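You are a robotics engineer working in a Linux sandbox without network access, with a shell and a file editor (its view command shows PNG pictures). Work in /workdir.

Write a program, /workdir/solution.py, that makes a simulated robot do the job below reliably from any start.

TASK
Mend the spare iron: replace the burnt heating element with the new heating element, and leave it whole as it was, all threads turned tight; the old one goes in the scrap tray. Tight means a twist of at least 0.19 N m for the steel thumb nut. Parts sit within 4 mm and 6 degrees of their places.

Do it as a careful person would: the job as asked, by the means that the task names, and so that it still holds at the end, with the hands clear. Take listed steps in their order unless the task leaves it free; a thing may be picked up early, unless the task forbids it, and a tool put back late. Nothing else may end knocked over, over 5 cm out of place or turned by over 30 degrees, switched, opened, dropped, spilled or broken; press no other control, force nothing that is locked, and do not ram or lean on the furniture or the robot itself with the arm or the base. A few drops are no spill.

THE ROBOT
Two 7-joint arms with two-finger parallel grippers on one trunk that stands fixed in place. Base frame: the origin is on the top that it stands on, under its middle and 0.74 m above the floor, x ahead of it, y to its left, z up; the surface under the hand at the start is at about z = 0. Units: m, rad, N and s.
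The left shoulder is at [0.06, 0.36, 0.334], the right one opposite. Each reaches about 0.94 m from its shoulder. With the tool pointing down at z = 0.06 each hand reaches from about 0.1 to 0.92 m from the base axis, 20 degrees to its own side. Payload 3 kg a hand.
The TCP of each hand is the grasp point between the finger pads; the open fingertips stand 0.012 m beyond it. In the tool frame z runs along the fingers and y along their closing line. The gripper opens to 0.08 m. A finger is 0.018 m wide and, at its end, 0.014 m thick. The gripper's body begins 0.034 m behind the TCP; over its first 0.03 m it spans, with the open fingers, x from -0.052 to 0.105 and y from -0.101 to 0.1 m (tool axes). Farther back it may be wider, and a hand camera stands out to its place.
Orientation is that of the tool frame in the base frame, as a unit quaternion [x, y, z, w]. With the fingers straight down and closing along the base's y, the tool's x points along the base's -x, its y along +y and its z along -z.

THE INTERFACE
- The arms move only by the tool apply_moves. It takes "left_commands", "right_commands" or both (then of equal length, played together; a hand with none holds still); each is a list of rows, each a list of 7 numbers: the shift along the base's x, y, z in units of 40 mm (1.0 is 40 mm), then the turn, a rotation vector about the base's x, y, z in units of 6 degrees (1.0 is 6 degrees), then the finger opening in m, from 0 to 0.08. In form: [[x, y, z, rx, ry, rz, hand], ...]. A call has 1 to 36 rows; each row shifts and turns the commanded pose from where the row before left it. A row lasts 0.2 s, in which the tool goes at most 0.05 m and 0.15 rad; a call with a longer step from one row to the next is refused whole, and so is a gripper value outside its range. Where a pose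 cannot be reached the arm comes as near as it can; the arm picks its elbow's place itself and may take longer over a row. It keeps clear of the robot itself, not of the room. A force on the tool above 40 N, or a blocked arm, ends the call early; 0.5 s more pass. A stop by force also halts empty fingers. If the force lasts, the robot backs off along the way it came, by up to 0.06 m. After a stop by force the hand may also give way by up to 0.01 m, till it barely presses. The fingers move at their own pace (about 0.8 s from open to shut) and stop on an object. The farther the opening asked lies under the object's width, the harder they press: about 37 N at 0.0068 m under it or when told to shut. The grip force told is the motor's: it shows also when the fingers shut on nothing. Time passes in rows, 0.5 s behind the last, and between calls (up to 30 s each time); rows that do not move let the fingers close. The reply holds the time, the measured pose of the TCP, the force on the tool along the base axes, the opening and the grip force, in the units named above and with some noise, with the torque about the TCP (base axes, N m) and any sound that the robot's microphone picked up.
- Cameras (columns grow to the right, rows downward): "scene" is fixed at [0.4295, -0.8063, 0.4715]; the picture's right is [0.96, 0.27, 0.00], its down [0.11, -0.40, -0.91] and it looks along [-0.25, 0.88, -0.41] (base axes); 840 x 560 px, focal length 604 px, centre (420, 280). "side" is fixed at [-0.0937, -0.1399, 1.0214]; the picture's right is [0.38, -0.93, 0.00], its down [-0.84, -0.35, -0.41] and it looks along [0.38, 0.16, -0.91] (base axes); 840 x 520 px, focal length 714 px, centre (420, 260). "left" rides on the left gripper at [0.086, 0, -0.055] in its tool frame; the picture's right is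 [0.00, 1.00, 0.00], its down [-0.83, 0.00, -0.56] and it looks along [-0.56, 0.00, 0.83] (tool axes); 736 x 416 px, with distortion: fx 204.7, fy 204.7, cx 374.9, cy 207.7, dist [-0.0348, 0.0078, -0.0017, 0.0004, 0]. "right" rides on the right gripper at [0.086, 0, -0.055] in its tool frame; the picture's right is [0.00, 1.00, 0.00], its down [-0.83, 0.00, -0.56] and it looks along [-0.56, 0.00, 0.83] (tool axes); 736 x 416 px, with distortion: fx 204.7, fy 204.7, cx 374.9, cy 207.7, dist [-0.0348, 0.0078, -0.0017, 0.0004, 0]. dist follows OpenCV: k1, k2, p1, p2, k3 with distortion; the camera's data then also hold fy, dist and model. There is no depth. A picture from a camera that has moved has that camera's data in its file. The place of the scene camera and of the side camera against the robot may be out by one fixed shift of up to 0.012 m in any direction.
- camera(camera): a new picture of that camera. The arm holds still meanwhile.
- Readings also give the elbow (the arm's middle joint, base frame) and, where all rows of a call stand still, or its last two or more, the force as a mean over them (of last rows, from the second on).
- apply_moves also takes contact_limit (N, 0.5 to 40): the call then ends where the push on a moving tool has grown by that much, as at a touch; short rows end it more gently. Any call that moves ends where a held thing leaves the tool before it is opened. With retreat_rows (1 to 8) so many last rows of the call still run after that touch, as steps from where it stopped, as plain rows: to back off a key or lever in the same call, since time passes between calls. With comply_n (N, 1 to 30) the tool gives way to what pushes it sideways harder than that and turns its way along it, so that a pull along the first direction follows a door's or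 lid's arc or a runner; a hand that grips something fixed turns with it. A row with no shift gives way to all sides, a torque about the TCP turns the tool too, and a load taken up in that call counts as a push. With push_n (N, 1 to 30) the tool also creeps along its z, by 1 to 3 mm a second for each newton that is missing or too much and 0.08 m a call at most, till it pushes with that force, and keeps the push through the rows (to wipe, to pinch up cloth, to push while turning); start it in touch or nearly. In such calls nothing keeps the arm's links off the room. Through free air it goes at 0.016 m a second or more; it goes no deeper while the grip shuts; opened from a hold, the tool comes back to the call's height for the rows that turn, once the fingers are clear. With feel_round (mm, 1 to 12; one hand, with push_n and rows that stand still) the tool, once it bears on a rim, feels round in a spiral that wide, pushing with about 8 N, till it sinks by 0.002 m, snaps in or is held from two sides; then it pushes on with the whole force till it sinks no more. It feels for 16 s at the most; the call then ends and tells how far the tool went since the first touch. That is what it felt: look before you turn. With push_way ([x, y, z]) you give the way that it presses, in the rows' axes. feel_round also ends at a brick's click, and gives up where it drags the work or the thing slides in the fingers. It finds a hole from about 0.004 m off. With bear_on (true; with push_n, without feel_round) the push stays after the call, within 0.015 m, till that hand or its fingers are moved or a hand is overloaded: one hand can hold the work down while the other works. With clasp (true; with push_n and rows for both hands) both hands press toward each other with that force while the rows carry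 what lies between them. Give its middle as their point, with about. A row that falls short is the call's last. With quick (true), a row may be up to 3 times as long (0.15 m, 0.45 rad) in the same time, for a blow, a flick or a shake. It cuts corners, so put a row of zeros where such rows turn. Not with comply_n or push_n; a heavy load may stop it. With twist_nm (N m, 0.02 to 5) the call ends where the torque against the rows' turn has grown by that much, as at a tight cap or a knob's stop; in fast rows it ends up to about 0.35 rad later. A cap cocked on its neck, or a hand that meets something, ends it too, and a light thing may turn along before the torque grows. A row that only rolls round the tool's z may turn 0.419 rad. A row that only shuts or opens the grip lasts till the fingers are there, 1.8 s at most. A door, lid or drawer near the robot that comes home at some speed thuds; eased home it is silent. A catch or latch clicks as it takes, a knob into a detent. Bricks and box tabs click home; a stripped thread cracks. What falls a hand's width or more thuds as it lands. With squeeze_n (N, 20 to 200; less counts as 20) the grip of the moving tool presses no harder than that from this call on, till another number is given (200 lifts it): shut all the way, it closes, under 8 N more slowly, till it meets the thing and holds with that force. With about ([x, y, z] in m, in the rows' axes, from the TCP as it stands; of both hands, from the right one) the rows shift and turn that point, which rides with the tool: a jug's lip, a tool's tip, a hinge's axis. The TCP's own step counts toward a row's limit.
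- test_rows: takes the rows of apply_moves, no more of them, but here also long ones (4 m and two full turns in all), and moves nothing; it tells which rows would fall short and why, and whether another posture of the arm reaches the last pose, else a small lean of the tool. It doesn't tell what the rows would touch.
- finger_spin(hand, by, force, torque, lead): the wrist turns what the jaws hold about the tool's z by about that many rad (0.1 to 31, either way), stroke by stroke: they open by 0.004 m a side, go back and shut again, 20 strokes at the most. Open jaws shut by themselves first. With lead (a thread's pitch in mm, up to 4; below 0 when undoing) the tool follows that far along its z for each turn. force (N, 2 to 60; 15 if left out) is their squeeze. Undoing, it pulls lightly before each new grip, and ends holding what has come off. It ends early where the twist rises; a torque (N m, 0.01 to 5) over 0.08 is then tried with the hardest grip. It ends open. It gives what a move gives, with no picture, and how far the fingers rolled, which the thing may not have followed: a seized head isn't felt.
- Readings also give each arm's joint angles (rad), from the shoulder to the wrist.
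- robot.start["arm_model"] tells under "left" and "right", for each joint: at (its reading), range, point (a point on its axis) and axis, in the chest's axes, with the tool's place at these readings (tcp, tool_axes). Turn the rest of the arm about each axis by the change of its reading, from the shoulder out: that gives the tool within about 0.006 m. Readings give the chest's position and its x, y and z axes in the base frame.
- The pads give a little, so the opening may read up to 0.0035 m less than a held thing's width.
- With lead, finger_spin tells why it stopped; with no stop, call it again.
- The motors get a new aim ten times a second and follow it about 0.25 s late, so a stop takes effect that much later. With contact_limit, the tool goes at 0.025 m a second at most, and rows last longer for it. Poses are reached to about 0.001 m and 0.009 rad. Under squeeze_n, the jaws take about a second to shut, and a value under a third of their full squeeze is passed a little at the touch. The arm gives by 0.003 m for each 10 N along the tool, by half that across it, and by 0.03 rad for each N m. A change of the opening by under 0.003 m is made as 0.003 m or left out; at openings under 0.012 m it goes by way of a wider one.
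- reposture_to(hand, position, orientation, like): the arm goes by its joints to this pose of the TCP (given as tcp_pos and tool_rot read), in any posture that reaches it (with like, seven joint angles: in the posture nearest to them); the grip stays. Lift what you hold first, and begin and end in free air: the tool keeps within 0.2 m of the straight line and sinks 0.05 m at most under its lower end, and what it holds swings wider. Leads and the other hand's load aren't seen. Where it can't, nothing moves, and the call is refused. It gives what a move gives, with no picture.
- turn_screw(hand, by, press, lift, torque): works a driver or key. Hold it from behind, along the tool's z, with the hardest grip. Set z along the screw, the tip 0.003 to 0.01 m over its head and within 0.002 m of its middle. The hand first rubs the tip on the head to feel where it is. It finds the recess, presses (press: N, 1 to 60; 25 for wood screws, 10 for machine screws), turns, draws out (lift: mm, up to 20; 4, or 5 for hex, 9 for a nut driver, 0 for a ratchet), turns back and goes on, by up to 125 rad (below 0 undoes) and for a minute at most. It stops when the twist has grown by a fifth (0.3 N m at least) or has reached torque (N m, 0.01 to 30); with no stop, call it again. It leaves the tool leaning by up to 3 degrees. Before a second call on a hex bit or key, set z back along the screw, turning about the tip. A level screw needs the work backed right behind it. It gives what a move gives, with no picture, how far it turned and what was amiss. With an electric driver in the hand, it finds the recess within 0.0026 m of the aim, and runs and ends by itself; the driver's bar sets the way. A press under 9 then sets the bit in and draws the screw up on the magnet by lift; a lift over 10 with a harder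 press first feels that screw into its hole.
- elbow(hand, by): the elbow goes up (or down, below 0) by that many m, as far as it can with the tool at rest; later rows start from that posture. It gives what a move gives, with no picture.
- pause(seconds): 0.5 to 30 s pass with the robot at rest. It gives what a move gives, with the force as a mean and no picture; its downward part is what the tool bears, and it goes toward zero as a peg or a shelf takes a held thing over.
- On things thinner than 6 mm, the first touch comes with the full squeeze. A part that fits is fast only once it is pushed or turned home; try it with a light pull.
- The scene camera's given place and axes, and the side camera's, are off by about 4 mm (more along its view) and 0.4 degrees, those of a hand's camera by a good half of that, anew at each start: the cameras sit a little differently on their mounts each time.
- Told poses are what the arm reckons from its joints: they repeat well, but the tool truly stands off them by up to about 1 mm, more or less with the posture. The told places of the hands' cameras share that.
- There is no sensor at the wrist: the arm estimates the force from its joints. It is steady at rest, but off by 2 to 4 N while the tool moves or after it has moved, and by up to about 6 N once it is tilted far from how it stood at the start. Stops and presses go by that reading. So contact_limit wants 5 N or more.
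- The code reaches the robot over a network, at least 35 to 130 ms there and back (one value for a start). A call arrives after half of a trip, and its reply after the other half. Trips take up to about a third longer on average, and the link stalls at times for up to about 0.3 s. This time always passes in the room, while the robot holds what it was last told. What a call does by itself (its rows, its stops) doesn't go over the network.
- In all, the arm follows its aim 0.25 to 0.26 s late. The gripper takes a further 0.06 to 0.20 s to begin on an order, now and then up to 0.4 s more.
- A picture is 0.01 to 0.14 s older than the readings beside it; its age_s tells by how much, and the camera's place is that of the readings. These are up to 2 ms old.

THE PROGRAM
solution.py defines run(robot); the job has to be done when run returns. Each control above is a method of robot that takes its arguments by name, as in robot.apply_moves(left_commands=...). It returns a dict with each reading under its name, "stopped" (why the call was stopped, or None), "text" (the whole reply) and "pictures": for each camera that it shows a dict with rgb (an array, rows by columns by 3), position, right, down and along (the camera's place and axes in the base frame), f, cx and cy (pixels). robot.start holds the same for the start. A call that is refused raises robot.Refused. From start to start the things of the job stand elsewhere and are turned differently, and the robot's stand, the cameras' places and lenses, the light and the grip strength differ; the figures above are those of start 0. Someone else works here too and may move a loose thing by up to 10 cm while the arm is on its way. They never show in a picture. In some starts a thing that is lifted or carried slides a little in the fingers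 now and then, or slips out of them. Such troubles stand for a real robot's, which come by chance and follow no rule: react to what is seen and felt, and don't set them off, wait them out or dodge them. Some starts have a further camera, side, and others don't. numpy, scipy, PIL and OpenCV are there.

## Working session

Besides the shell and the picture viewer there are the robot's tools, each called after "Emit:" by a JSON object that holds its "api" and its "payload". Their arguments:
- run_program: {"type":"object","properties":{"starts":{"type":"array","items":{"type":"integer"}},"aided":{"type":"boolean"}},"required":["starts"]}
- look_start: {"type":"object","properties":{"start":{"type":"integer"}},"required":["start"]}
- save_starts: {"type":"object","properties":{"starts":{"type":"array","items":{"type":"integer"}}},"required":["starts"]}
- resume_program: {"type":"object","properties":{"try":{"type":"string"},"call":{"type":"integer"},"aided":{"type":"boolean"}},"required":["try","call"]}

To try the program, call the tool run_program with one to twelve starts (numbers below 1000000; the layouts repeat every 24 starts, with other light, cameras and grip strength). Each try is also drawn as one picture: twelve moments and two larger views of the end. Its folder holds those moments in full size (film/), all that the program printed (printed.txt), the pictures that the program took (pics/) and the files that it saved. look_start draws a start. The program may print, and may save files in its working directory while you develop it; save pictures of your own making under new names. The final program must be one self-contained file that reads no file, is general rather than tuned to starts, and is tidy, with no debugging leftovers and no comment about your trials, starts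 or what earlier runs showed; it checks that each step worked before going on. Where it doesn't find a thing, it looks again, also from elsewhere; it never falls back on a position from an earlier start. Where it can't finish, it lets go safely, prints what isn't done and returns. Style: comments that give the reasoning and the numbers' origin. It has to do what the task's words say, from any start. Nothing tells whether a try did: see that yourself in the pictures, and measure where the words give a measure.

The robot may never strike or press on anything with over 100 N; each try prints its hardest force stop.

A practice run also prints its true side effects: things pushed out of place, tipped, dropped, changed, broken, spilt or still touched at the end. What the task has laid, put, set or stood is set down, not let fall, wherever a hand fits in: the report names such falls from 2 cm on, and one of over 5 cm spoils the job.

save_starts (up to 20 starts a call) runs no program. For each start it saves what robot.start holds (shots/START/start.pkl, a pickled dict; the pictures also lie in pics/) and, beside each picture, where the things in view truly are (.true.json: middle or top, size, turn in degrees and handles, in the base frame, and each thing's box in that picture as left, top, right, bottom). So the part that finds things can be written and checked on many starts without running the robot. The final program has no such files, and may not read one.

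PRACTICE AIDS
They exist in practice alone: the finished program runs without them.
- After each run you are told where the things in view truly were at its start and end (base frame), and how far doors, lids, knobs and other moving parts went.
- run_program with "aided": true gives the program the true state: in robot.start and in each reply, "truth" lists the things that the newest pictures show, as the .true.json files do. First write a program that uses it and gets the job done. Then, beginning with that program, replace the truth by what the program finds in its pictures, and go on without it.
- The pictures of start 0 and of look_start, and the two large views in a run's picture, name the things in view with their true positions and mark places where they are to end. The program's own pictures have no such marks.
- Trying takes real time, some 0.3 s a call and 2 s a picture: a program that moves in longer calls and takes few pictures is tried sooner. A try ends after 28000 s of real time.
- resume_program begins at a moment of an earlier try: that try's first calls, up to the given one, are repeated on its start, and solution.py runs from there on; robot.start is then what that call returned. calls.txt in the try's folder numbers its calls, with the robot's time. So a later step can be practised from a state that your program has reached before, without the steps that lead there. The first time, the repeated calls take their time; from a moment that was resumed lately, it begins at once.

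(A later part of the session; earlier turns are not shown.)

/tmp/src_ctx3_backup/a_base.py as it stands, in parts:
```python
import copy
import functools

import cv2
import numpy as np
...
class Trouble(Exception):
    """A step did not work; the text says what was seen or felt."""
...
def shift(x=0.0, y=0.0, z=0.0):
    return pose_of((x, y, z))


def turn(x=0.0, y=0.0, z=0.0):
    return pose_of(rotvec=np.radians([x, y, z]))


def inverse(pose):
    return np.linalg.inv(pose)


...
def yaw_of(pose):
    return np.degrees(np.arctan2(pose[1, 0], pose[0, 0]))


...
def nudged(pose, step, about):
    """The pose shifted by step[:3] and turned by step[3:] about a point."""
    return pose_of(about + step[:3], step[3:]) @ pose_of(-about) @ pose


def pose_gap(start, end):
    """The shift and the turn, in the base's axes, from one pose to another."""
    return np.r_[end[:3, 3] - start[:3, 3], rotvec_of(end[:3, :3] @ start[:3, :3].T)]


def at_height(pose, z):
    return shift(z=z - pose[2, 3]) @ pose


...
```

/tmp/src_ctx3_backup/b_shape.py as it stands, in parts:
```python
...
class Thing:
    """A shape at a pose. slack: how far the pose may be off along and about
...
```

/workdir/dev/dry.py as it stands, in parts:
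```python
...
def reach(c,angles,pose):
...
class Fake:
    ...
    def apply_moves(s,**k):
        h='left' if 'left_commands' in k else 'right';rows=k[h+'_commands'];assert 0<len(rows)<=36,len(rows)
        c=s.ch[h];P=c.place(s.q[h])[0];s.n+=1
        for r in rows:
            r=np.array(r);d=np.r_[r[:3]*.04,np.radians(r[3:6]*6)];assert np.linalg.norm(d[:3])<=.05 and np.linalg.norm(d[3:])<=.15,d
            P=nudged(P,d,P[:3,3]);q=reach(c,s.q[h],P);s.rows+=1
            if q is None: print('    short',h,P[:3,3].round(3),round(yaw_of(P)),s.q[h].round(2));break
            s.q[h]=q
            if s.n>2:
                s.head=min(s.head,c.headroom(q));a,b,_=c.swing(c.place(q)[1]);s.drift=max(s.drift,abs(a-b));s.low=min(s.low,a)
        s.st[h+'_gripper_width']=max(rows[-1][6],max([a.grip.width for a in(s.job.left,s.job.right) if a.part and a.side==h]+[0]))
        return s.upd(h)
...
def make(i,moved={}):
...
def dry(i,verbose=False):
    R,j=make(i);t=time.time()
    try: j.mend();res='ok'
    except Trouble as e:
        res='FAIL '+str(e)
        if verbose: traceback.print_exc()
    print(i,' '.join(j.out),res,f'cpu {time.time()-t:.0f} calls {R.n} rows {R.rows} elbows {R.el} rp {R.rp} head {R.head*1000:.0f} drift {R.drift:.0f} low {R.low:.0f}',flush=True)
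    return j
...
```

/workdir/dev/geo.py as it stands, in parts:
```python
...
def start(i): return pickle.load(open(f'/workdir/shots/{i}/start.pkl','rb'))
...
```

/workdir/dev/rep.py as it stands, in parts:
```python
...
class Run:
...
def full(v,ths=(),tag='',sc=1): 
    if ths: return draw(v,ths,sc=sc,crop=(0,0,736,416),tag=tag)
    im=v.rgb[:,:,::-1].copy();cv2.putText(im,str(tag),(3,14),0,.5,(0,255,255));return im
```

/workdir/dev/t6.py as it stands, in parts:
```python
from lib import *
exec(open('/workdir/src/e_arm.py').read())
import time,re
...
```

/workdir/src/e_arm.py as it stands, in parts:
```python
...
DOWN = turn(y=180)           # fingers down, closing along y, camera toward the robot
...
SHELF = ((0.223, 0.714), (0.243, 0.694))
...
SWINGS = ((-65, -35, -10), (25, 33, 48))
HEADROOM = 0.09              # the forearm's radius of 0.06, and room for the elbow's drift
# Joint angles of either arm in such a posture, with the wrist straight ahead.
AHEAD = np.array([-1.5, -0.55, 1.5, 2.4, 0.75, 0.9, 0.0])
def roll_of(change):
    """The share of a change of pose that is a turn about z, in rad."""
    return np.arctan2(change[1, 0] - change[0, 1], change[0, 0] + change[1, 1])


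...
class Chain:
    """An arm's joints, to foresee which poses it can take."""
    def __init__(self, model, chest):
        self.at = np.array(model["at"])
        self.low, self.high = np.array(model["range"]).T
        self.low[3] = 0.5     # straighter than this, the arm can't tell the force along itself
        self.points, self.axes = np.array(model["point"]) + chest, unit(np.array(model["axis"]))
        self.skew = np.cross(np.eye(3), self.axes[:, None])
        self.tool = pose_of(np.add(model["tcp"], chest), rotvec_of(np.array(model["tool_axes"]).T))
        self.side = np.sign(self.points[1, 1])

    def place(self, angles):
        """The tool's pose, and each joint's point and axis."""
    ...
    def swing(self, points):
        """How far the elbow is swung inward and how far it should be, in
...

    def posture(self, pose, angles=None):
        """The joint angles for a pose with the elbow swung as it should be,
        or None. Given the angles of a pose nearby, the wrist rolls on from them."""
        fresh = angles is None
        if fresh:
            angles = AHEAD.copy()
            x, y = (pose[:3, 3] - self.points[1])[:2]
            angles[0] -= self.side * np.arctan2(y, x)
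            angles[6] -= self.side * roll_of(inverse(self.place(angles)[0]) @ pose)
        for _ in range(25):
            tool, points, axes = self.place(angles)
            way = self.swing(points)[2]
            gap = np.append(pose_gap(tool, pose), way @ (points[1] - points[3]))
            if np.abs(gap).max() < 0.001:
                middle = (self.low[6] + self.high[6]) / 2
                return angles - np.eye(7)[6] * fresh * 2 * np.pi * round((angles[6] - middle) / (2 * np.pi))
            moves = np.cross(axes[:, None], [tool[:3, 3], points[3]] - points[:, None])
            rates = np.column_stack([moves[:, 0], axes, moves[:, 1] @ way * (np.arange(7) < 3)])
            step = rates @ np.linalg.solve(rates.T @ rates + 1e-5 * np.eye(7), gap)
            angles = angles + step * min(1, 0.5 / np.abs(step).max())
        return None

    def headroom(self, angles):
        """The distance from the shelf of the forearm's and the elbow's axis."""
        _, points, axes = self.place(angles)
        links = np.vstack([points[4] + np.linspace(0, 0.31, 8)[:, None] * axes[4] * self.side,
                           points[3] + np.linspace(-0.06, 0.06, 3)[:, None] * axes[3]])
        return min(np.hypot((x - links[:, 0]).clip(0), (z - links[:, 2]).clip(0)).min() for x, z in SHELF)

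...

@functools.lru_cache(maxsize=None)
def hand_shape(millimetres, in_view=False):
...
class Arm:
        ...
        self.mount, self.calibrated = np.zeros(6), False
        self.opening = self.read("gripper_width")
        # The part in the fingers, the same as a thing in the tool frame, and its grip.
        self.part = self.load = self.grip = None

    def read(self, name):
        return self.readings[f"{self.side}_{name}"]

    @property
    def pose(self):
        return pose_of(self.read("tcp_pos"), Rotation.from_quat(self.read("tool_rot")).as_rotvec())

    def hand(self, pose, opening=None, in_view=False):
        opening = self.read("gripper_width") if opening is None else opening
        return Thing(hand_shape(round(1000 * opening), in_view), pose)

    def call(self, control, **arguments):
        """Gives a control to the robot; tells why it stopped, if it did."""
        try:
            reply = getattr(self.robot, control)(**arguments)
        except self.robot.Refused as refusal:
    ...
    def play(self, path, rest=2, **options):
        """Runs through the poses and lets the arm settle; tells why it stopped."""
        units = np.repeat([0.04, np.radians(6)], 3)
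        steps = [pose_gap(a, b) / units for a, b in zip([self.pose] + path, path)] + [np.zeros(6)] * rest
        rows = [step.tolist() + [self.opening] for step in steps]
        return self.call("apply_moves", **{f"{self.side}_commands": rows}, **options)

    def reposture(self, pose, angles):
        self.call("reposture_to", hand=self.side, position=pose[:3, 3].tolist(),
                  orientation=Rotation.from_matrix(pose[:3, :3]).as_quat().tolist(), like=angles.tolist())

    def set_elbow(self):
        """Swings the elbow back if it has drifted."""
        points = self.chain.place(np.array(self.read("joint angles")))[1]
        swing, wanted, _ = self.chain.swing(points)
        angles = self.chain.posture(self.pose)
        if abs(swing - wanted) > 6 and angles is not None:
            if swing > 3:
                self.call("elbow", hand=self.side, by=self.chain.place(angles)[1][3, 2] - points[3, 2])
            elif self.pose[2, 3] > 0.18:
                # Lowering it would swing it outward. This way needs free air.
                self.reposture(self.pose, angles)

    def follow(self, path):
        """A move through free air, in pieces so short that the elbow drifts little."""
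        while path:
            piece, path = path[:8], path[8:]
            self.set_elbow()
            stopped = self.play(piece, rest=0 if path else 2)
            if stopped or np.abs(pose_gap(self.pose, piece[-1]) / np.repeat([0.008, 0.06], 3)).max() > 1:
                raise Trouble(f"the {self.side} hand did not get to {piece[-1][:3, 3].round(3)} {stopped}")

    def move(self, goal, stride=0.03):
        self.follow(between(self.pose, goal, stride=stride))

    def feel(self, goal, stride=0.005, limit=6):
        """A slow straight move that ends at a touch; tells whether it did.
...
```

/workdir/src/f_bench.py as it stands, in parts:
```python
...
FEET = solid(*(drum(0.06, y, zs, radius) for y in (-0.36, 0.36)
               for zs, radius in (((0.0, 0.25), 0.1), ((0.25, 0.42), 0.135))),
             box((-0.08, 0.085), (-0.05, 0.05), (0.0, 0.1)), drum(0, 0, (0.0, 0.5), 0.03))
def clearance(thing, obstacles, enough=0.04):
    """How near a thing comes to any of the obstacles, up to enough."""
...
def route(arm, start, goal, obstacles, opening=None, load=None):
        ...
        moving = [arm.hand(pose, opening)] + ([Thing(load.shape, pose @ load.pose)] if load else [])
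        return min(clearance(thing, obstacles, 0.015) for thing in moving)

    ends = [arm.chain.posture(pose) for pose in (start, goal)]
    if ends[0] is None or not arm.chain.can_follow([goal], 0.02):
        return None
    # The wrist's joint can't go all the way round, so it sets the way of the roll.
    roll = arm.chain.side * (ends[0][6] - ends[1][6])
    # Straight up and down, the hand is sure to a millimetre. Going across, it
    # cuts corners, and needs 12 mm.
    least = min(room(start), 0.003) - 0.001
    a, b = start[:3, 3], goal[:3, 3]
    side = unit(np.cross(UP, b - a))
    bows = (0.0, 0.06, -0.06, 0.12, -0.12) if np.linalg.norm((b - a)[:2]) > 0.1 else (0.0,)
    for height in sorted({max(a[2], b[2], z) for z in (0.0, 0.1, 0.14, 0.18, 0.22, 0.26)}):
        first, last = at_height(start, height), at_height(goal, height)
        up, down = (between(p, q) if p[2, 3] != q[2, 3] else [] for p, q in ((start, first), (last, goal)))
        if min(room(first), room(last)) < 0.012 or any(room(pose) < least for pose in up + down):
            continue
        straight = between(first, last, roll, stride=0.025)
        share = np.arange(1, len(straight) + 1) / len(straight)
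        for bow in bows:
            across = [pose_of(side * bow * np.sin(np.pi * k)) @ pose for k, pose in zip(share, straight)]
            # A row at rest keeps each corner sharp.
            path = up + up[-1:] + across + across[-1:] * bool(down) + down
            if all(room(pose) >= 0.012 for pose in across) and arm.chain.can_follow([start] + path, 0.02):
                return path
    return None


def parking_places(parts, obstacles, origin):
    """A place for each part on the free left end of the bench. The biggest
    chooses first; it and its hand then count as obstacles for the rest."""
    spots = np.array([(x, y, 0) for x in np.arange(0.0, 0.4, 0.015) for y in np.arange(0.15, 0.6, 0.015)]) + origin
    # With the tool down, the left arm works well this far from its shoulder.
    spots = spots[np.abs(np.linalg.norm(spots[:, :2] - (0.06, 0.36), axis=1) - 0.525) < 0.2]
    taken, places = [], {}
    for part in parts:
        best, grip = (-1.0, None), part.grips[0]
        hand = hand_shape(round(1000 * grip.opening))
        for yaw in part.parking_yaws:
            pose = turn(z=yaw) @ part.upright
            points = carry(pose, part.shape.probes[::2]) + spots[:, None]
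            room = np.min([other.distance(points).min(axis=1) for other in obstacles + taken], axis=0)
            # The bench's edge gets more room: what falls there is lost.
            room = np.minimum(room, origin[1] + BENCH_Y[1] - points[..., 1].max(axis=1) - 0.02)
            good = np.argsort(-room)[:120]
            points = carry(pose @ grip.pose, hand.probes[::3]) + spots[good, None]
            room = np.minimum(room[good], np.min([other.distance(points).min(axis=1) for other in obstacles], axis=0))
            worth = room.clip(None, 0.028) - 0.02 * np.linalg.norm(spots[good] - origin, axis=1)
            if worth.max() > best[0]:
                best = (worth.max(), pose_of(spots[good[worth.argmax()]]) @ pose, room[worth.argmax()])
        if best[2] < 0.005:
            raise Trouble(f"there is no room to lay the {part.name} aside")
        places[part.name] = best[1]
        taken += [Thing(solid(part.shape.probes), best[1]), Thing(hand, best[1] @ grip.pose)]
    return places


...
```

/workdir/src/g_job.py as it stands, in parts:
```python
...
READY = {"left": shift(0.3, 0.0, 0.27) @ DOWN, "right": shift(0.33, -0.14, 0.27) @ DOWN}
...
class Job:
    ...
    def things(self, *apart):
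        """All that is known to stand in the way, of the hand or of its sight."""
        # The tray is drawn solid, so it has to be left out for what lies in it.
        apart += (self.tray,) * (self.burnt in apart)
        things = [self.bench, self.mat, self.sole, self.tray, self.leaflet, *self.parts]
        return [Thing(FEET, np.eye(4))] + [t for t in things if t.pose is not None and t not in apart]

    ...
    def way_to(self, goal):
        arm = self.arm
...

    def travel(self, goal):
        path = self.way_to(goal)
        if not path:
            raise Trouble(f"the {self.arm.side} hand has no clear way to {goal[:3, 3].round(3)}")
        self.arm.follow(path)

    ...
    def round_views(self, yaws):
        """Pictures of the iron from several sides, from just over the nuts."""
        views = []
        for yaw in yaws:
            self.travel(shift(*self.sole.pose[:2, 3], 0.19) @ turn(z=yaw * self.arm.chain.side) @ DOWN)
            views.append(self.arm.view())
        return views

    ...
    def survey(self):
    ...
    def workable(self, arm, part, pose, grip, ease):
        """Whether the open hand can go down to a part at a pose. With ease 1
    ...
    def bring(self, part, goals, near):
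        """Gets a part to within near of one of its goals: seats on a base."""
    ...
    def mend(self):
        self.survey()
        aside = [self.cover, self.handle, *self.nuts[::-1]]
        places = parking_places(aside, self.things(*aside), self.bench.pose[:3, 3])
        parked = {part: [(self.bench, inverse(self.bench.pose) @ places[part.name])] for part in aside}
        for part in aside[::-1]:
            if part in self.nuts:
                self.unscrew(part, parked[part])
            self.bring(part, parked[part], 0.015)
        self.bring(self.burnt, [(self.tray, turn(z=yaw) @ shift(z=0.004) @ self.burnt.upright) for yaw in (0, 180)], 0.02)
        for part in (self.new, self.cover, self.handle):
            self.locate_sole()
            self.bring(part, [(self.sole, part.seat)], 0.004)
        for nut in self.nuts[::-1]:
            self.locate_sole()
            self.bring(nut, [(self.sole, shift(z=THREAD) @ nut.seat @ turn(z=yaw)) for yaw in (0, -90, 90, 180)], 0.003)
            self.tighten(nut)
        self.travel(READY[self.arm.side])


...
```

```bash
cd /workdir/dev; cat > /tmp/t.py <<'E'
import sys;sys.path.insert(0,'/workdir/dev')
from rep import *
import dry
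for name in('020_start12','020_start5'):
  r=Run(name);c=Chain(r.start['arm_model']['left'],np.array(r.start['chest position']))
  for n,(nm,k,rep) in enumerate(r.log):
    a,b=(np.array(r.reads[m]['left_joint angles']) for m in(n-1,n))
    sw=lambda q:round(c.swing(c.place(q)[1])[0])
    if nm=='finger_spin': print(n,'spin',a.round(2),b.round(2),sw(a),sw(b))
    if nm=='apply_moves' and 'left_commands' in k and n>0:
        rows=np.array(k['left_commands']);roll=rows[:,5].sum()*6;d=np.linalg.norm(rows[:,:3].sum(0))*40
        if abs(roll)>40 and n<200:
            P=c.place(a)[0];q=a
            for row in rows:
                P=nudged(P,np.r_[row[:3]*.04,np.radians(row[3:6]*6)],P[:3,3]);q=dry.reach(c,q,P) if q is not None else None
            print(n,f'roll {roll:.0f} d {d:.0f}',sw(a),'->',sw(b),'pred',None if q is None else sw(q),a.round(1),b.round(1))
E
python3 /tmp/t.py
```

```text
9 roll -90 d 1 2 -> 2 pred 2 [ 0.6 -0.1  0.6  2.6  0.1  0.6  1.1] [ 0.7 -0.1  0.5  2.6  0.1  0.6 -0.4]
11 roll -90 d 1 2 -> 2 pred 2 [ 0.7 -0.1  0.5  2.6  0.1  0.6 -0.4] [ 0.8 -0.1  0.4  2.6  0.1  0.6 -2. ]
13 roll 78 d 70 2 -> 8 pred 8 [ 0.8 -0.1  0.4  2.6  0.1  0.6 -2. ] [ 0.6 -0.2  0.5  2.5  0.2  0.8 -0.7]
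14 roll 102 d 1 8 -> 12 pred 12 [ 0.6 -0.2  0.5  2.5  0.2  0.8 -0.7] [ 0.4 -0.3  0.8  2.5  0.3  0.9  1. ]
22 roll -60 d 258 -39 -> -52 pred -51 [ 0.3  0.7  1.2  1.8 -0.8  1.2  1.2] [-0.8  0.9  1.9  2.6 -1.   1.2  0.2]
29 spin [-0.62  0.83  1.58  2.65 -1.15  0.94  0.33] [-0.85  0.22  1.87  2.74 -0.42  0.51  1.77] -47 -12
30 spin [-0.85  0.22  1.87  2.74 -0.42  0.51  1.77] [-0.9   0.21  1.93  2.74 -0.4   0.5   1.78] -12 -11
31 spin [-0.9   0.21  1.93  2.74 -0.4   0.5   1.78] [-0.93  0.24  1.96  2.73 -0.44  0.54  1.82] -11 -13
36 roll -109 d 255 -27 -> -47 pred -70 [-0.9  0.5  1.9  2.7 -0.7  0.8  2. ] [-1.9  1.   2.1  3.  -1.   1.  -0.4]
37 roll -94 d 221 -47 -> -59 pred -73 [-1.9  1.   2.1  3.  -1.   1.  -0.4] [-2.3  1.   1.7  2.8 -1.2  1.1 -2.6]
49 roll 55 d 247 -62 -> -58 pred -42 [-2.   1.1  1.3  2.8 -1.6  1.1 -2.5] [-2.   1.2  2.2  2.9 -0.9  1.3 -1.2]
50 roll 109 d 345 -58 -> -8 pred -6 [-2.   1.2  2.2  2.9 -0.9  1.3 -1.2] [-1.3  0.2  2.4  2.5 -0.2  0.8  1. ]
59 spin [-1.23 -0.19  2.45  2.45  0.23  0.56  1.04] [-0.57 -0.64  1.81  2.39  0.92  0.83  1.8 ] 7 36
60 spin [-0.57 -0.64  1.81  2.39  0.92  0.83  1.8 ] [-0.53 -0.74  1.76  2.38  1.02  0.89  1.75] 36 41
61 spin [-0.53 -0.74  1.76  2.38  1.02  0.89  1.75] [-0.5  -0.77  1.73  2.38  1.02  0.93  1.75] 41 44
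90 roll -66 d 352 48 -> 64 pred 68 [-0.3 -0.8  1.4  2.5  0.9  1.1  2.1] [-0.8 -1.2  1.1  2.9  1.1  1.3 -0.1]
114 roll -45 d 330 47 -> 18 pred 18 [-0.3 -0.8  1.4  2.5  1.   1.1 -0.5] [-0.9 -0.3  1.3  2.5  0.5  0.8 -1.7]
127 roll 56 d 175 29 -> 43 pred 43 [-1.5 -0.6  2.   2.5  1.   0.6 -2. ] [-0.8 -0.8  1.4  2.5  0.9  1.2 -0.8]
128 roll 42 d 125 43 -> 50 pred 50 [-0.8 -0.8  1.4  2.5  0.9  1.2 -0.8] [-0.6 -0.9  1.6  2.5  1.2  1.4  0.1]
150 roll -43 d 252 31 -> 43 pred 41 [-1.5 -0.6  1.8  2.7  0.8  0.9 -0.6] [-0.3 -0.8  1.2  2.7  0.9  1.2 -0.9]
153 roll 90 d 1 41 -> 55 pred 58 [-0.3 -0.7  1.5  2.5  0.9  1.  -1.1] [-0.3 -0.9  1.5  2.5  1.1  1.1  0.4]
180 roll -52 d 117 -45 -> -52 pred -52 [-0.6  0.8  1.3  2.6 -0.8  0.8  1.4] [-0.6  0.9  1.7  2.5 -0.9  1.1  0.8]
184 roll 90 d 1 -60 -> -45 pred -44 [-0.5  1.   1.7  2.5 -1.2  1.2  0.4] [-0.5  0.8  1.6  2.5 -1.   1.   1.8]
187 roll -100 d 336 -45 -> -70 pred -71 [-0.5  0.8  1.6  2.5 -1.   1.   1.8] [-1.2  1.2  1.7  2.4 -1.3  1.4 -0.5]
10 roll -90 d 1 24 -> 13 pred 13 [-0.9 -0.4  1.9  2.2  0.6  0.8  0.6] [-1.2 -0.3  2.2  2.3  0.3  0.8 -0.8]
12 roll -90 d 1 13 -> 8 pred 8 [-1.2 -0.3  2.2  2.3  0.3  0.8 -0.8] [-1.4 -0.2  2.4  2.3  0.2  0.7 -2.3]
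14 roll 78 d 70 8 -> 3 pred 3 [-1.4 -0.2  2.4  2.3  0.2  0.7 -2.3] [-1.3 -0.1  2.3  2.2  0.1  0.9 -0.8]
15 roll 102 d 1 3 -> 4 pred 4 [-1.3 -0.1  2.3  2.2  0.1  0.9 -0.8] [-1.1 -0.1  2.2  2.2  0.1  0.9  1. ]
22 roll -60 d 257 44 -> 18 pred 14 [-1.3 -0.9  2.1  1.3  0.8  1.3  0.2] [-0.5 -0.3  1.4  2.4  0.4  0.8 -0.9]
30 spin [-1.   -0.38  2.01  2.42  0.6   0.64 -1.02] [-0.76 -0.84  1.74  2.36  1.09  0.98  1.46] 20 47
31 spin [-0.76 -0.84  1.74  2.36  1.09  0.98  1.46] [-0.75 -0.84  1.73  2.36  1.11  0.97  1.62] 47 47
32 spin [-0.75 -0.84  1.73  2.36  1.11  0.97  1.62] [-0.83 -0.51  1.84  2.41  0.78  0.73 -0.1 ] 47 28
36 roll 110 d 313 27 -> 42 pred 41 [-0.7 -0.5  1.7  2.4  0.7  0.8 -0.1] [-1.  -0.7  1.4  2.6  0.9  0.9  1. ]
37 roll 55 d 195 42 -> 44 pred 44 [-1.  -0.7  1.4  2.6  0.9  0.9  1. ] [-1.9 -0.8  2.   2.5  1.3  0.8  1.4]
```

```bash
cd /workdir; python3 - <<'E'
p='src/e_arm.py';s=open(p).read()
a=s.index("    def posture(self");b=s.index("@functools.lru_cache")
s=s[:a]+'''    def posture(self, pose, angles=None, swung=True):
        """The joint angles for a pose, or None: with the elbow swung as it
        should be, or else as the robot finds them, by the least change. Given
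        the angles of a pose nearby, the wrist rolls on from them."""
        fresh = angles is None
        if fresh:
            angles = AHEAD.copy()
            x, y = (pose[:3, 3] - self.points[1])[:2]
            angles[0] -= self.side * np.arctan2(y, x)
            angles[6] -= self.side * roll_of(inverse(self.place(angles)[0]) @ pose)
        for _ in range(25):
            tool, points, axes = self.place(angles)
            way = self.swing(points)[2] * swung
            gap = np.append(pose_gap(tool, pose), way @ (points[1] - points[3]))
            if np.abs(gap).max() < 0.001:
                middle = (self.low[6] + self.high[6]) / 2
                return angles - np.eye(7)[6] * fresh * 2 * np.pi * round((angles[6] - middle) / (2 * np.pi))
            moves = np.cross(axes[:, None], [tool[:3, 3], points[3]] - points[:, None])
            rates = np.column_stack([moves[:, 0], axes, moves[:, 1] @ way * (np.arange(7) < 3)])
            step = rates @ np.linalg.solve(rates.T @ rates + 1e-5 * np.eye(7), gap)
            angles = angles + step * min(1, 0.5 / np.abs(step).max())
        return None

    def room(self, angles):
        """How far each joint is from its limits, and the arm from its headroom."""
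        _, points, axes = self.place(angles)
        links = np.vstack([points[4] + np.linspace(0, 0.31, 8)[:, None] * axes[4] * self.side,     # forearm
                           points[3] + np.linspace(-0.06, 0.06, 3)[:, None] * axes[3]])            # elbow
        shelf = min(np.hypot((x - links[:, 0]).clip(0), (z - links[:, 2]).clip(0)).min() for x, z in SHELF)
        return np.append(np.minimum(angles - self.low, self.high - angles), shelf - HEADROOM)

    def can_follow(self, path, spare):
        """Whether each joint keeps spare rad from its limits along a path, and
        the arm clear of the shelf. A tight start may be left, but not kept."""
        angles, least = None, None
        for pose in path:
            angles = self.posture(pose, angles)
            if angles is None:
                return False
            room = self.room(angles) - np.append(np.full(7, spare), 0.005)
            least = np.minimum(room - 0.01, 0) if least is None else least
            if np.any(room < least):
                return False
        return room.min() >= 0

    def stretch(self, angles, path):
        """How many rows of a path pass before the elbow has drifted too far."""
        for count, pose in enumerate(path):
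            angles = self.posture(pose, angles, swung=False)
            if angles is None or self.room(angles).min() < 0:
                return count
            swing, wanted, _ = self.swing(self.place(angles)[1])
            if not 12 < swing < wanted + 18:
                return count
        return len(path)


'''+s[b:]
s=s.replace("HEADROOM = 0.09   ","HEADROOM = 0.085  ").replace("and room for the elbow's drift","and 0.025 to spare")
s=s.replace('''        self.low[3] = 0.5     # straighter than this, the arm can't tell the force along itself
''','''        self.low[[3, 5]] = 0.5, 0.25     # a straighter elbow or wrist leaves the arm's motion ill defined
''')
a=s.index("    def set_elbow");b=s.index("    def move(self")
s=s[:a]+'''    def set_elbow(self):
        """Swings the elbow back if it has drifted."""
        points = self.chain.place(self.angles)[1]
        swing, wanted, _ = self.chain.swing(points)
        angles = self.chain.posture(self.pose)
        if abs(swing - wanted) > 4 and angles is not None:
            if swing > 3:
                self.call("elbow", hand=self.side, by=self.chain.place(angles)[1][3, 2] - points[3, 2])
            elif self.pose[2, 3] > 0.18:
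                # Lowering it would swing it outward. This way needs free air.
                self.reposture(self.pose, angles)

    def follow(self, path):
        """A move through free air, halting wherever the elbow has to be set."""
        while path:
            count = self.chain.stretch(self.angles, path[:24])
            if count < min(len(path), 5):
                self.set_elbow()
                count = max(self.chain.stretch(self.angles, path[:24]), 3)
            piece, path = path[:count], path[count:]
            stopped = self.play(piece, rest=0 if path else 2)
            if stopped or np.abs(pose_gap(self.pose, piece[-1]) / np.repeat([0.008, 0.06], 3)).max() > 1:
                raise Trouble(f"the {self.side} hand did not get to {piece[-1][:3, 3].round(3)} {stopped}")

'''+s[b:]
s=s.replace('''    def hand(self, pose''','''    @property
    def angles(self):
        return np.array(self.read("joint angles"))

    def hand(self, pose''')
open(p,'w').write(s)

p='src/f_bench.py';s=open(p).read()
s=s.replace("((0.0, 0.25), 0.1)","((0.0, 0.25), 0.088)")
s=s.replace('''    # Straight up and down, the hand is sure to a millimetre. Going across, it
    # cuts corners, and needs 12 mm.''','''    # Straight up and down, the hand is sure to a millimetre. Going across, it
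    # cuts corners, so it gets 12 mm wherever there is that much.''')
s=s.replace('''    for height in sorted({max(a[2], b[2], z) for z in (0.0, 0.1, 0.14, 0.18, 0.22, 0.26)}):
''','''    heights = sorted({max(a[2], b[2], z) for z in (0.0, 0.1, 0.14, 0.18, 0.22, 0.26)})
    for margin, height in itertools.product((0.012, 0.005), heights):
''')
s=s.replace("room(last)) < 0.012","room(last)) < margin").replace("room(pose) >= 0.012","room(pose) >= margin")
open(p,'w').write(s)
p='src/a_base.py';s=open(p).read();s=s.replace("import functools\n","import functools\nimport itertools\n");open(p,'w').write(s)

p='src/g_job.py';s=open(p).read()
s=s.replace('''    def travel(self, goal):
        path = self.way_to(goal)
        if not path:
            raise Trouble(f"the {self.arm.side} hand has no clear way to {goal[:3, 3].round(3)}")
''','''    def travel(self, *goals):
        """Goes to the first of the goals that the hand can get to."""
        path = next(filter(None, map(self.way_to, goals)), None)
        if not path:
            raise Trouble(f"the {self.arm.side} hand has no clear way to {goals[0][:3, 3].round(3)}")
''')
s=s.replace('''            self.travel(shift(*self.sole.pose[:2, 3], 0.19) @ turn(z=yaw * self.arm.chain.side) @ DOWN)
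''','''            self.travel(*(shift(*self.sole.pose[:2, 3], 0.19) @ shift(*aside) @ turn(z=yaw * self.arm.chain.side) @ DOWN
                          for aside in ((0, 0), (0.02, 0.05), (0.03, 0.09), (-0.04, 0))))
''')
open(p,'w').write(s)
E
cd dev; sed -i 's/c.headroom(q))/c.room(q)[7]+HEADROOM)/' dry.py; export OMP_NUM_THREADS=1
(python3 dry.py 0 1 2 3 4 5 6 7 8 9 10 11 > /tmp/d1 2>&1 &  python3 dry.py 12 13 14 15 16 17 18 19 20 21 22 23 > /tmp/d2 2>&1; wait); cat /tmp/d1 /tmp/d2
```

```text
0 r:l0 f:l0 h:l0 c:l0 FAIL neither hand can take the burnt element where it lies cpu 12 calls 70 rows 533 elbows 16 rp 2 head 86 drift 32 low 12
1 r:l0 f:l0 h:l0 c:l0 b:l0 n:l0 c:l0 h:l0 f:l0 r:l0 ok cpu 13 calls 179 rows 1385 elbows 25 rp 2 head 78 drift 54 low -12
2 r:l0 f:l0 h:l0 c:l0 b:r0 n:l11 n:l0 c:l0 h:l0 f:l0 r:l0 ok cpu 16 calls 212 rows 1656 elbows 39 rp 6 head 85 drift 33 low 12
3 r:l0 f:l0 h:l0 c:l0 FAIL neither hand can take the burnt element where it lies cpu 12 calls 73 rows 540 elbows 19 rp 2 head 87 drift 33 low 12
4 r:l0 f:l0 h:l0 c:l0 b:l0 n:l0 c:l0 h:l0 f:l0 r:l0 ok cpu 14 calls 191 rows 1501 elbows 40 rp 2 head 86 drift 40 low 4
5 r:l0 f:l0 h:l0 c:l0 b:l0 b:l1 n:l0 c:l0 h:l0 f:l0 r:l0 ok cpu 17 calls 205 rows 1581 elbows 40 rp 2 head 85 drift 34 low 12
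6 r:l0 f:l0 h:l0 c:l0 b:l0 n:r0 c:l0 h:l0 f:l0 r:l0 ok cpu 15 calls 203 rows 1544 elbows 46 rp 6 head 85 drift 36 low 12
7 r:l0 f:l0 h:l0 c:l0 b:l0 n:l16 n:l0 c:l0 h:l0 f:l0 r:l0 ok cpu 15 calls 197 rows 1573 elbows 30 rp 2 head 89 drift 32 low 12
8 r:l0 f:l0 h:l0 c:l0 b:l0 n:r0 c:l0 h:l0 f:l0 r:l0 ok cpu 13 calls 197 rows 1555 elbows 38 rp 6 head 86 drift 35 low 12
9 r:l0 f:l0 h:l0 c:l0 b:l0 n:l11 n:l0 c:l0 h:l0 f:l0 r:l0 ok cpu 15 calls 202 rows 1565 elbows 38 rp 2 head 87 drift 32 low 8
10 r:l0 f:l0 h:l0 c:l0 b:r0 n:l0 c:l0 h:l0 f:l0 r:l0 ok cpu 14 calls 206 rows 1584 elbows 46 rp 6 head 86 drift 34 low 12
11 r:l0 f:l0 h:l0 c:l0 b:l0 n:r0 c:l0 h:l0 f:l0 r:l0 ok cpu 14 calls 202 rows 1573 elbows 47 rp 6 head 83 drift 35 low 11
12 r:l0 f:l0 h:l0 c:l0 b:l0 n:l2 c:l0 h:l0 f:l0 r:l0 ok cpu 15 calls 186 rows 1457 elbows 32 rp 2 head 86 drift 35 low 13
13 r:l0 f:l0 h:l0 c:l0 FAIL neither hand can take the burnt element where it lies cpu 11 calls 65 rows 508 elbows 12 rp 2 head 92 drift 32 low 12
14 r:l0 f:l0 h:l0 c:l0 FAIL neither hand can take the burnt element where it lies cpu 13 calls 69 rows 523 elbows 15 rp 2 head 85 drift 32 low 12
15 r:l0 f:l0 h:l0 c:l0 b:l0 n:l1 n:l0 c:l0 h:l0 f:l0 r:l0 ok cpu 15 calls 204 rows 1572 elbows 38 rp 2 head 85 drift 36 low 12
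16 r:l0 f:l0 h:l0 c:l0 FAIL neither hand can take the burnt element where it lies cpu 14 calls 73 rows 521 elbows 20 rp 2 head 76 drift 41 low 7
17 r:l0 f:l0 h:l0 c:l0 b:l0 n:l11 n:l0 c:l0 h:l0 f:l0 r:l0 ok cpu 16 calls 203 rows 1604 elbows 39 rp 2 head 85 drift 36 low 7
18 r:l0 f:l0 h:l0 c:l0 b:l2 n:r0 c:l0 h:l0 f:l0 r:l0 ok cpu 17 calls 204 rows 1579 elbows 44 rp 6 head 85 drift 35 low 10
19 r:l0 f:l0 h:l0 c:l0 b:l0 n:r0 c:l0 h:l0 f:l0 r:l0 ok cpu 14 calls 198 rows 1557 elbows 40 rp 6 head 80 drift 42 low 6
20 r:l0 f:l0 h:l0 c:l0 FAIL neither hand can take the burnt element where it lies cpu 12 calls 68 rows 522 elbows 15 rp 2 head 80 drift 40 low 8
21 r:l0 f:l0 h:l0 c:l0 b:l0 n:l0 c:l0 h:l0 f:l0 r:l0 ok cpu 13 calls 189 rows 1455 elbows 36 rp 2 head 75 drift 40 low -12
22 r:l0 f:l0 h:l0 c:l0 b:l0 n:r1 n:l0 FAIL the right hand has no clear way to [ 0.33 -0.14  0.27] cpu 15 calls 101 rows 845 elbows 12 rp 4 head 86 drift 35 low 12
23 r:l0 f:l0 h:l0 c:l0 b:r0 n:r0 c:l0 h:l0 f:l0 r:l0 ok cpu 15 calls 213 rows 1609 elbows 51 rp 10 head 76 drift 39 low 9
```

```bash
cd /workdir/dev; export OMP_NUM_THREADS=1; cat > /tmp/t.py <<'E'
import sys;sys.path.insert(0,'/workdir/dev')
import dry
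from dry import *
for i in (0,3,13,14,16,20,2,10):
    R,j=make(i);j.survey();c=j.left.chain;print('layout',i,j.tray.pose[:2,3].round(2),round(yaw_of(j.tray.pose)))
    for sw in(((-65,-35,-10),(25,33,48)),((-65,-45,-10),(25,44,50))):
      dry.SWINGS=sw;o=[]
      for g in (0,1):
        for yaw in(0,180):
            P=j.tray.pose@turn(z=yaw)@shift(z=.004)@j.burnt.upright@j.burnt.grips[g].pose
            q=c.posture(P)
            o.append(f'g{g} y{yaw} '+('None' if q is None else f'q4 {q[3]:.2f} q5 {q[4]:.1f} q6 {q[5]:.2f} q7 {q[6]:.1f}'))
      print('  ',' | '.join(o))
E
python3 /tmp/t.py; python3 dry.py 22 2>&1 | tail -12
```

```text
layout 0 [0.27 0.25] -18
   g0 y0 q4 2.78 q5 1.1 q6 0.86 q7 -0.8 | g0 y180 q4 2.84 q5 2.9 q6 0.21 q7 1.4 | g1 y0 q4 3.06 q5 2.6 q6 0.59 q7 1.2 | g1 y180 q4 2.73 q5 1.0 q6 0.85 q7 -0.4
   g0 y0 q4 2.78 q5 1.1 q6 0.86 q7 -0.8 | g0 y180 q4 2.84 q5 2.9 q6 0.21 q7 1.4 | g1 y0 q4 3.06 q5 2.6 q6 0.59 q7 1.2 | g1 y180 q4 2.73 q5 1.0 q6 0.85 q7 -0.4
layout 3 [0.29 0.2 ] 1
   g0 y0 q4 2.77 q5 1.2 q6 0.94 q7 -0.5 | g0 y180 q4 2.64 q5 2.3 q6 0.02 q7 2.3 | g1 y0 q4 2.93 q5 2.8 q6 0.29 q7 1.5 | g1 y180 q4 2.58 q5 1.1 q6 0.93 q7 -0.1
   g0 y0 q4 2.77 q5 1.2 q6 0.94 q7 -0.5 | g0 y180 q4 2.64 q5 2.3 q6 0.02 q7 2.3 | g1 y0 q4 2.93 q5 2.8 q6 0.29 q7 1.5 | g1 y180 q4 2.58 q5 1.1 q6 0.93 q7 -0.1
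layout 13 [0.27 0.23] -15
   g0 y0 q4 2.80 q5 1.1 q6 0.87 q7 -0.8 | g0 y180 q4 2.79 q5 2.9 q6 0.15 q7 1.5 | g1 y0 q4 3.06 q5 2.7 q6 0.52 q7 1.2 | g1 y180 q4 2.71 q5 1.1 q6 0.86 q7 -0.3
   g0 y0 q4 2.80 q5 1.1 q6 0.87 q7 -0.8 | g0 y180 q4 2.79 q5 2.9 q6 0.15 q7 1.5 | g1 y0 q4 3.06 q5 2.7 q6 0.52 q7 1.2 | g1 y180 q4 2.71 q5 1.1 q6 0.86 q7 -0.3
layout 14 [0.33 0.21] 10
   g0 y0 q4 2.70 q5 1.2 q6 1.02 q7 -0.5 | g0 y180 q4 2.61 q5 2.0 q6 0.02 q7 -3.6 | g1 y0 q4 2.85 q5 2.7 q6 0.24 q7 1.7 | g1 y180 q4 2.48 q5 1.1 q6 0.99 q7 -0.1
   g0 y0 q4 2.70 q5 1.2 q6 1.02 q7 -0.5 | g0 y180 q4 2.61 q5 2.0 q6 0.02 q7 -3.6 | g1 y0 q4 2.85 q5 2.7 q6 0.24 q7 1.7 | g1 y180 q4 2.48 q5 1.1 q6 0.99 q7 -0.1
layout 16 [0.4  0.24] 13
   g0 y0 q4 2.52 q5 1.1 q6 1.12 q7 -0.5 | g0 y180 q4 2.54 q5 1.9 q6 0.08 q7 -3.7 | g1 y0 q4 2.76 q5 2.5 q6 0.30 q7 1.8 | g1 y180 q4 2.33 q5 1.1 q6 1.08 q7 -0.1
   g0 y0 q4 2.52 q5 1.1 q6 1.12 q7 -0.5 | g0 y180 q4 2.54 q5 1.9 q6 0.08 q7 -3.7 | g1 y0 q4 2.76 q5 2.5 q6 0.30 q7 1.8 | g1 y180 q4 2.33 q5 1.1 q6 1.08 q7 -0.1
layout 20 [0.37 0.17] -4
   g0 y0 q4 2.51 q5 1.0 q6 1.01 q7 -0.5 | g0 y180 q4 2.52 q5 2.2 q6 0.06 q7 2.2 | g1 y0 q4 2.75 q5 2.5 q6 0.31 q7 1.6 | g1 y180 q4 2.34 q5 1.0 q6 1.00 q7 -0.2
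   g0 y0 q4 2.51 q5 1.0 q6 1.01 q7 -0.5 | g0 y180 q4 2.52 q5 2.2 q6 0.06 q7 2.2 | g1 y0 q4 2.75 q5 2.5 q6 0.31 q7 1.6 | g1 y180 q4 2.34 q5 1.0 q6 1.00 q7 -0.2
layout 2 [0.34 0.26] -21
   g0 y0 q4 2.58 q5 1.0 q6 0.92 q7 -0.9 | g0 y180 q4 2.81 q5 2.6 q6 0.32 q7 1.4 | g1 y0 q4 2.92 q5 2.3 q6 0.72 q7 1.2 | g1 y180 q4 2.60 q5 0.9 q6 0.88 q7 -0.5
   g0 y0 q4 2.58 q5 1.0 q6 0.92 q7 -0.9 | g0 y180 q4 2.81 q5 2.6 q6 0.32 q7 1.4 | g1 y0 q4 2.92 q5 2.3 q6 0.72 q7 1.2 | g1 y180 q4 2.60 q5 0.9 q6 0.88 q7 -0.5
layout 10 [0.32 0.19] -15
   g0 y0 q4 2.63 q5 1.0 q6 0.91 q7 -0.6 | g0 y180 q4 2.64 q5 2.6 q6 0.11 q7 1.7 | g1 y0 q4 2.88 q5 2.6 q6 0.42 q7 1.3 | g1 y180 q4 2.52 q5 1.0 q6 0.92 q7 -0.3
   g0 y0 q4 2.63 q5 1.0 q6 0.91 q7 -0.6 | g0 y180 q4 2.64 q5 2.6 q6 0.11 q7 1.7 | g1 y0 q4 2.88 q5 2.6 q6 0.42 q7 1.3 | g1 y180 q4 2.52 q5 1.0 q6 0.92 q7 -0.3
Traceback (most recent call last):
  File "/workdir/dev/dry.py", line 65, in dry
    try: j.mend();res='ok'
         ~~~~~~^^
  File "<string>", line 1251, in mend
  File "<string>", line 1201, in bring
  File "<string>", line 941, in wake
  File "<string>", line 933, in travel
Trouble: the right hand has no clear way to [ 0.33 -0.14  0.27]
22 r:l0 f:l0 h:l0 c:l0 b:l0 n:r1 n:l0 FAIL the right hand has no clear way to [ 0.33 -0.14  0.27] cpu 15 calls 101 rows 845 elbows 12 rp 4 head 86 drift 35 low 12
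```

```bash
cd /workdir/dev; export OMP_NUM_THREADS=1; cat > /tmp/t.py <<'E'
import sys;sys.path.insert(0,'/workdir/dev')
from dry import *
for i in (0,3,14,16,20):
    R,j=make(i)
    try:j.mend()
    except Trouble as e:print(i,e)
    c=j.left.chain;p=j.burnt
    for n,g in enumerate(p.grips[:4]):
        o=[]
        for pose in(p.pose,j.tray.pose@shift(z=.004)@p.upright,j.tray.pose@turn(z=180)@shift(z=.004)@p.upright):
            low=pose@g.pose;q=c.posture(low)
            hs=[j.left.hand(shift(z=z)@low,g.opening) for z in (0,.02,.04,.06)]
            worst=min(((clearance(h,[t],.02),getattr(t,'name','room')) for h in hs for t in j.things(p)))
            o.append(f"{j.workable(j.left,p,pose,g,0)} q6 {q[5]:.2f} {worst[1]} {worst[0]*1000:.0f}")
        print('  ',n,' | '.join(o))
R,j=make(22)
try:j.mend()
except Trouble as e:print(e)
a=j.right;print(a.pose.round(2),a.angles.round(2),a.chain.posture(a.pose).round(2),a.chain.room(a.chain.posture(READY['right'])).round(2))
print([(getattr(t,'name','room'),round(clearance(a.hand(a.pose),[t]),3)) for t in j.things()])
for z in(.14,.18,.22,.27): print(z,a.chain.posture(at_height(a.pose,z)).round(2))
E
python3 /tmp/t.py
```

```text
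0 neither hand can take the burnt element where it lies
   0 True q6 0.92 sole 3 | False q6 0.86 handle -5 | False q6 0.21 room -15
   1 False q6 0.02 sole 3 | False q6 0.59 room -55 | True q6 0.85 cover 20
   2 True q6 1.13 sole 2 | False q6 1.02 handle -10 | False q6 0.32 room -40
   3 False q6 0.12 sole 2 | False q6 0.74 room -56 | True q6 1.04 cover 20
3 neither hand can take the burnt element where it lies
   0 True q6 0.93 sole 3 | False q6 0.94 handle -14 | False q6 0.02 cover 20
   1 False q6 0.05 sole 3 | False q6 0.29 room -39 | True q6 0.93 cover 20
   2 True q6 1.14 sole 2 | False q6 1.13 handle -17 | False q6 0.09 cover 20
   3 False q6 0.15 sole 2 | False q6 0.36 room -56 | True q6 1.13 cover 20
14 neither hand can take the burnt element where it lies
   0 True q6 0.98 sole 3 | False q6 1.02 handle -6 | False q6 0.02 cover 20
   1 False q6 0.04 sole 3 | False q6 0.24 room -9 | True q6 0.99 cover 20
   2 True q6 1.19 sole 2 | False q6 1.22 handle -13 | False q6 0.03 cover 20
   3 False q6 0.11 sole 2 | False q6 0.28 room -34 | True q6 1.20 cover 16
16 neither hand can take the burnt element where it lies
   0 True q6 1.02 sole 3 | False q6 1.12 handle -8 | False q6 0.08 cover 20
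   1 False q6 0.02 sole 3 | False q6 0.30 handle 8 | True q6 1.08 cover 18
   2 True q6 1.23 sole 2 | False q6 1.31 handle -13 | False q6 -0.02 cover 20Traceback (most recent call last):
  File "/tmp/t.py", line 14, in <module>
    o.append(f"{j.workable(j.left,p,pose,g,0)} q6 {q[5]:.2f} {worst[1]} {worst[0]*1000:.0f}")
                                                   ~^^^
TypeError: 'NoneType' object is not subscriptable
```

```bash
cd /workdir; python3 - <<'E'
p='src/f_bench.py';s=open(p).read()
s=s.replace('''def parking_places(parts, obstacles, origin):
    """A place for each part on the free left end of the bench. The biggest
    chooses first; it and its hand then count as obstacles for the rest."""''','''def parking_places(parts, obstacles, taken, origin):
    """A place for each part on the free left end of the bench, clear of the
    room that is taken by the hand later on. The biggest part chooses first."""''')
s=s.replace("    taken, places = [], {}\n","    places = {}\n")
s=s.replace("        taken += [Thing(solid","        taken = taken + [Thing(solid")
open(p,'w').write(s)
p='src/g_job.py';s=open(p).read()
s=s.replace('''        places = parking_places(aside, self.things(*aside), self.bench.pose[:3, 3])
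''','''        # The tray leaves an element 25 mm to spare on every side.
        scrap = [(self.tray, turn(z=yaw) @ shift(x, y, 0.004) @ self.burnt.upright)
                 for yaw in (0, 180) for x in (0, -0.012, 0.012) for y in (0, -0.012, 0.012)]
        over_tray = self.left.hand(self.tray.pose @ scrap[0][1] @ self.burnt.grips[0].pose)
        places = parking_places(aside, self.things(*aside), [over_tray], self.bench.pose[:3, 3])
''')
s=s.replace('''self.bring(self.burnt, [(self.tray, turn(z=yaw) @ shift(z=0.004) @ self.burnt.upright) for yaw in (0, 180)], 0.02)''','''self.bring(self.burnt, scrap, 0.015)''')
open(p,'w').write(s)
E
cd dev; export OMP_NUM_THREADS=1; cat > /tmp/t.py <<'E'
import sys;sys.path.insert(0,'/workdir/dev')
from dry import *
R,j=make(22)
try:j.mend()
except Trouble as e:print(e)
a=j.right;print(a.pose.round(2),a.angles.round(2),a.chain.posture(a.pose).round(2),a.chain.room(a.chain.posture(READY['right'])).round(2))
print([(getattr(t,'name','room'),round(clearance(a.hand(a.pose),[t]),3)) for t in j.things()])
for z in(.14,.18,.22,.27): print(z,a.chain.posture(at_height(a.pose,z)).round(2))
E
python3 /tmp/t.py
(python3 dry.py 0 1 2 3 4 5 6 7 8 9 10 11 > /tmp/d1 2>&1 &  python3 dry.py 12 13 14 15 16 17 18 19 20 21 22 23 > /tmp/d2 2>&1; wait); cat /tmp/d1 /tmp/d2
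```

```text
the right hand has no clear way to [ 0.33 -0.14  0.27]
[[ 0.93 -0.    0.37  0.36]
 [-0.   -1.   -0.   -0.28]
 [ 0.37 -0.   -0.93  0.06]
 [ 0.    0.    0.    1.  ]] [-1.18 -0.64  1.98  2.84  2.27  0.35  1.83] [-1.22 -0.59  2.    2.83  2.3   0.31  1.77] [2.82 1.01 2.12 0.29 2.32 0.78 1.82 0.1 ]
[('room', 0.04), ('room', 0.04), ('mat', np.float64(0.034)), ('sole', np.float64(0.037)), ('scrap tray', 0.04), ('leaflet', 0.04), ('rear nut', 0.04), ('front nut', 0.04), ('handle', 0.04), ('cover', 0.04), ('burnt element', 0.04), ('new element', np.float64(0.021))]
0.14 [-0.61 -0.56  1.4   3.    1.7   0.27  2.32]
0.18 [-0.3  -0.67  1.04  3.09  1.25  0.33 -3.61]
0.22 [-0.17 -0.84  0.8   3.12  0.9   0.48 -3.38]
0.27 [-0.14 -1.01  0.63  3.08  0.67  0.68 -3.28]
0 r:l0 f:l0 h:l0 c:l0 b:l0 n:l8 n:l0 c:l0 h:l0 f:l0 r:l0 ok cpu 16 calls 209 rows 1554 elbows 45 rp 2 head 77 drift 36 low 12
1 r:l0 f:l0 h:l0 c:l0 b:l0 n:l0 c:l0 h:l0 f:l0 r:l0 ok cpu 17 calls 179 rows 1384 elbows 25 rp 2 head 78 drift 54 low -12
2 r:l0 f:l0 h:l0 c:l0 b:l0 n:l11 n:l0 c:l0 h:l0 f:l0 r:l0 ok cpu 18 calls 195 rows 1534 elbows 31 rp 2 head 85 drift 33 low 8
3 r:l0 f:l0 h:l0 c:l0 b:l0 n:l0 c:l0 h:l0 f:l0 r:l0 ok cpu 15 calls 189 rows 1494 elbows 33 rp 2 head 86 drift 33 low 12
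4 r:l0 f:l0 h:l0 c:l0 b:l0 n:l0 c:l0 h:l0 f:l0 r:l0 ok cpu 14 calls 188 rows 1480 elbows 36 rp 2 head 87 drift 36 low 9
5 r:l0 f:l0 h:l0 c:l0 b:l0 n:l0 c:l0 h:l0 f:l0 r:l0 ok cpu 16 calls 193 rows 1463 elbows 42 rp 2 head 85 drift 35 low 12
6 r:l0 f:l0 h:l0 c:l0 b:l0 n:r0 c:l0 h:l0 f:l0 r:l0 ok cpu 17 calls 206 rows 1547 elbows 48 rp 6 head 86 drift 35 low 12
7 r:l0 f:l0 h:l0 c:l0 b:l0 n:l16 n:l0 c:l0 h:l0 f:l0 r:l0 ok cpu 15 calls 198 rows 1575 elbows 32 rp 2 head 85 drift 35 low 12
8 r:l0 f:l0 h:l0 c:l0 b:l0 n:r0 c:l0 h:l0 f:l0 r:l0 ok cpu 15 calls 197 rows 1555 elbows 38 rp 6 head 76 drift 58 low -11
9 r:l0 f:l0 h:l0 c:l0 b:l0 n:l11 n:l0 c:l0 h:l0 f:l0 r:l0 ok cpu 16 calls 202 rows 1565 elbows 38 rp 2 head 87 drift 32 low 8
10 r:l0 f:l0 h:l0 c:l0 b:l0 n:l0 c:l0 h:l0 f:l0 r:l0 ok cpu 14 calls 186 rows 1463 elbows 33 rp 2 head 85 drift 33 low 12
11 r:l0 f:l0 h:l0 c:l0 b:l0 n:r0 c:l0 h:l0 f:l0 r:l0 ok cpu 15 calls 202 rows 1573 elbows 47 rp 6 head 83 drift 35 low 11
12 r:l0 f:l0 h:l0 c:l0 b:l0 n:l2 c:l0 h:l0 f:l0 r:l0 ok cpu 16 calls 187 rows 1456 elbows 34 rp 2 head 86 drift 36 low 12
13 r:l0 f:l0 h:l0 c:l0 b:l0 n:l0 c:l0 h:l0 f:l0 r:l0 ok cpu 16 calls 184 rows 1419 elbows 35 rp 2 head 80 drift 35 low 5
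14 r:l0 f:l0 h:l0 c:l0 b:l0 n:l0 c:l0 h:l0 f:l0 r:l0 ok cpu 18 calls 183 rows 1454 elbows 29 rp 2 head 85 drift 29 low 12
15 r:l0 f:l0 h:l0 c:l0 b:l0 n:l1 n:l0 c:l0 h:l0 f:l0 r:l0 ok cpu 17 calls 200 rows 1560 elbows 32 rp 2 head 85 drift 36 low 12
16 r:l0 f:l0 h:l0 c:l0 b:l0 n:l0 c:l0 h:l0 f:l0 r:l0 ok cpu 16 calls 194 rows 1465 elbows 41 rp 2 head 85 drift 35 low 12
17 r:l0 f:l0 h:l0 c:l0 b:l0 n:l11 n:l0 c:l0 h:l0 f:l0 r:l0 ok cpu 16 calls 208 rows 1606 elbows 43 rp 2 head 87 drift 35 low 7
18 r:l0 f:l0 h:l0 c:l0 b:l0 n:r0 c:l0 h:l0 f:l0 r:l0 ok cpu 17 calls 203 rows 1576 elbows 43 rp 6 head 86 drift 35 low 10
19 r:l0 f:l0 h:l0 c:l0 b:l0 n:r0 c:l0 h:l0 f:l0 r:l0 ok cpu 14 calls 193 rows 1564 elbows 33 rp 6 head 86 drift 36 low 12
20 r:l0 f:l0 h:l0 c:l0 b:l0 n:l1 n:l0 c:l0 h:l0 f:l0 r:l0 ok cpu 16 calls 211 rows 1589 elbows 44 rp 2 head 86 drift 35 low 12
21 r:l0 f:l0 h:l0 c:l0 b:l0 n:l0 c:l0 h:l0 f:l0 r:l0 ok cpu 14 calls 188 rows 1458 elbows 36 rp 2 head 75 drift 37 low 11
22 r:l0 f:l0 h:l0 c:l0 b:l0 n:r1 n:l0 FAIL the right hand has no clear way to [ 0.33 -0.14  0.27] cpu 17 calls 106 rows 848 elbows 18 rp 4 head 87 drift 35 low 12
23 r:l0 f:l0 h:l0 c:l0 b:l0 n:r0 c:l0 h:l0 f:l0 r:l0 ok cpu 15 calls 202 rows 1563 elbows 41 rp 6 head 84 drift 35 low 12
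```

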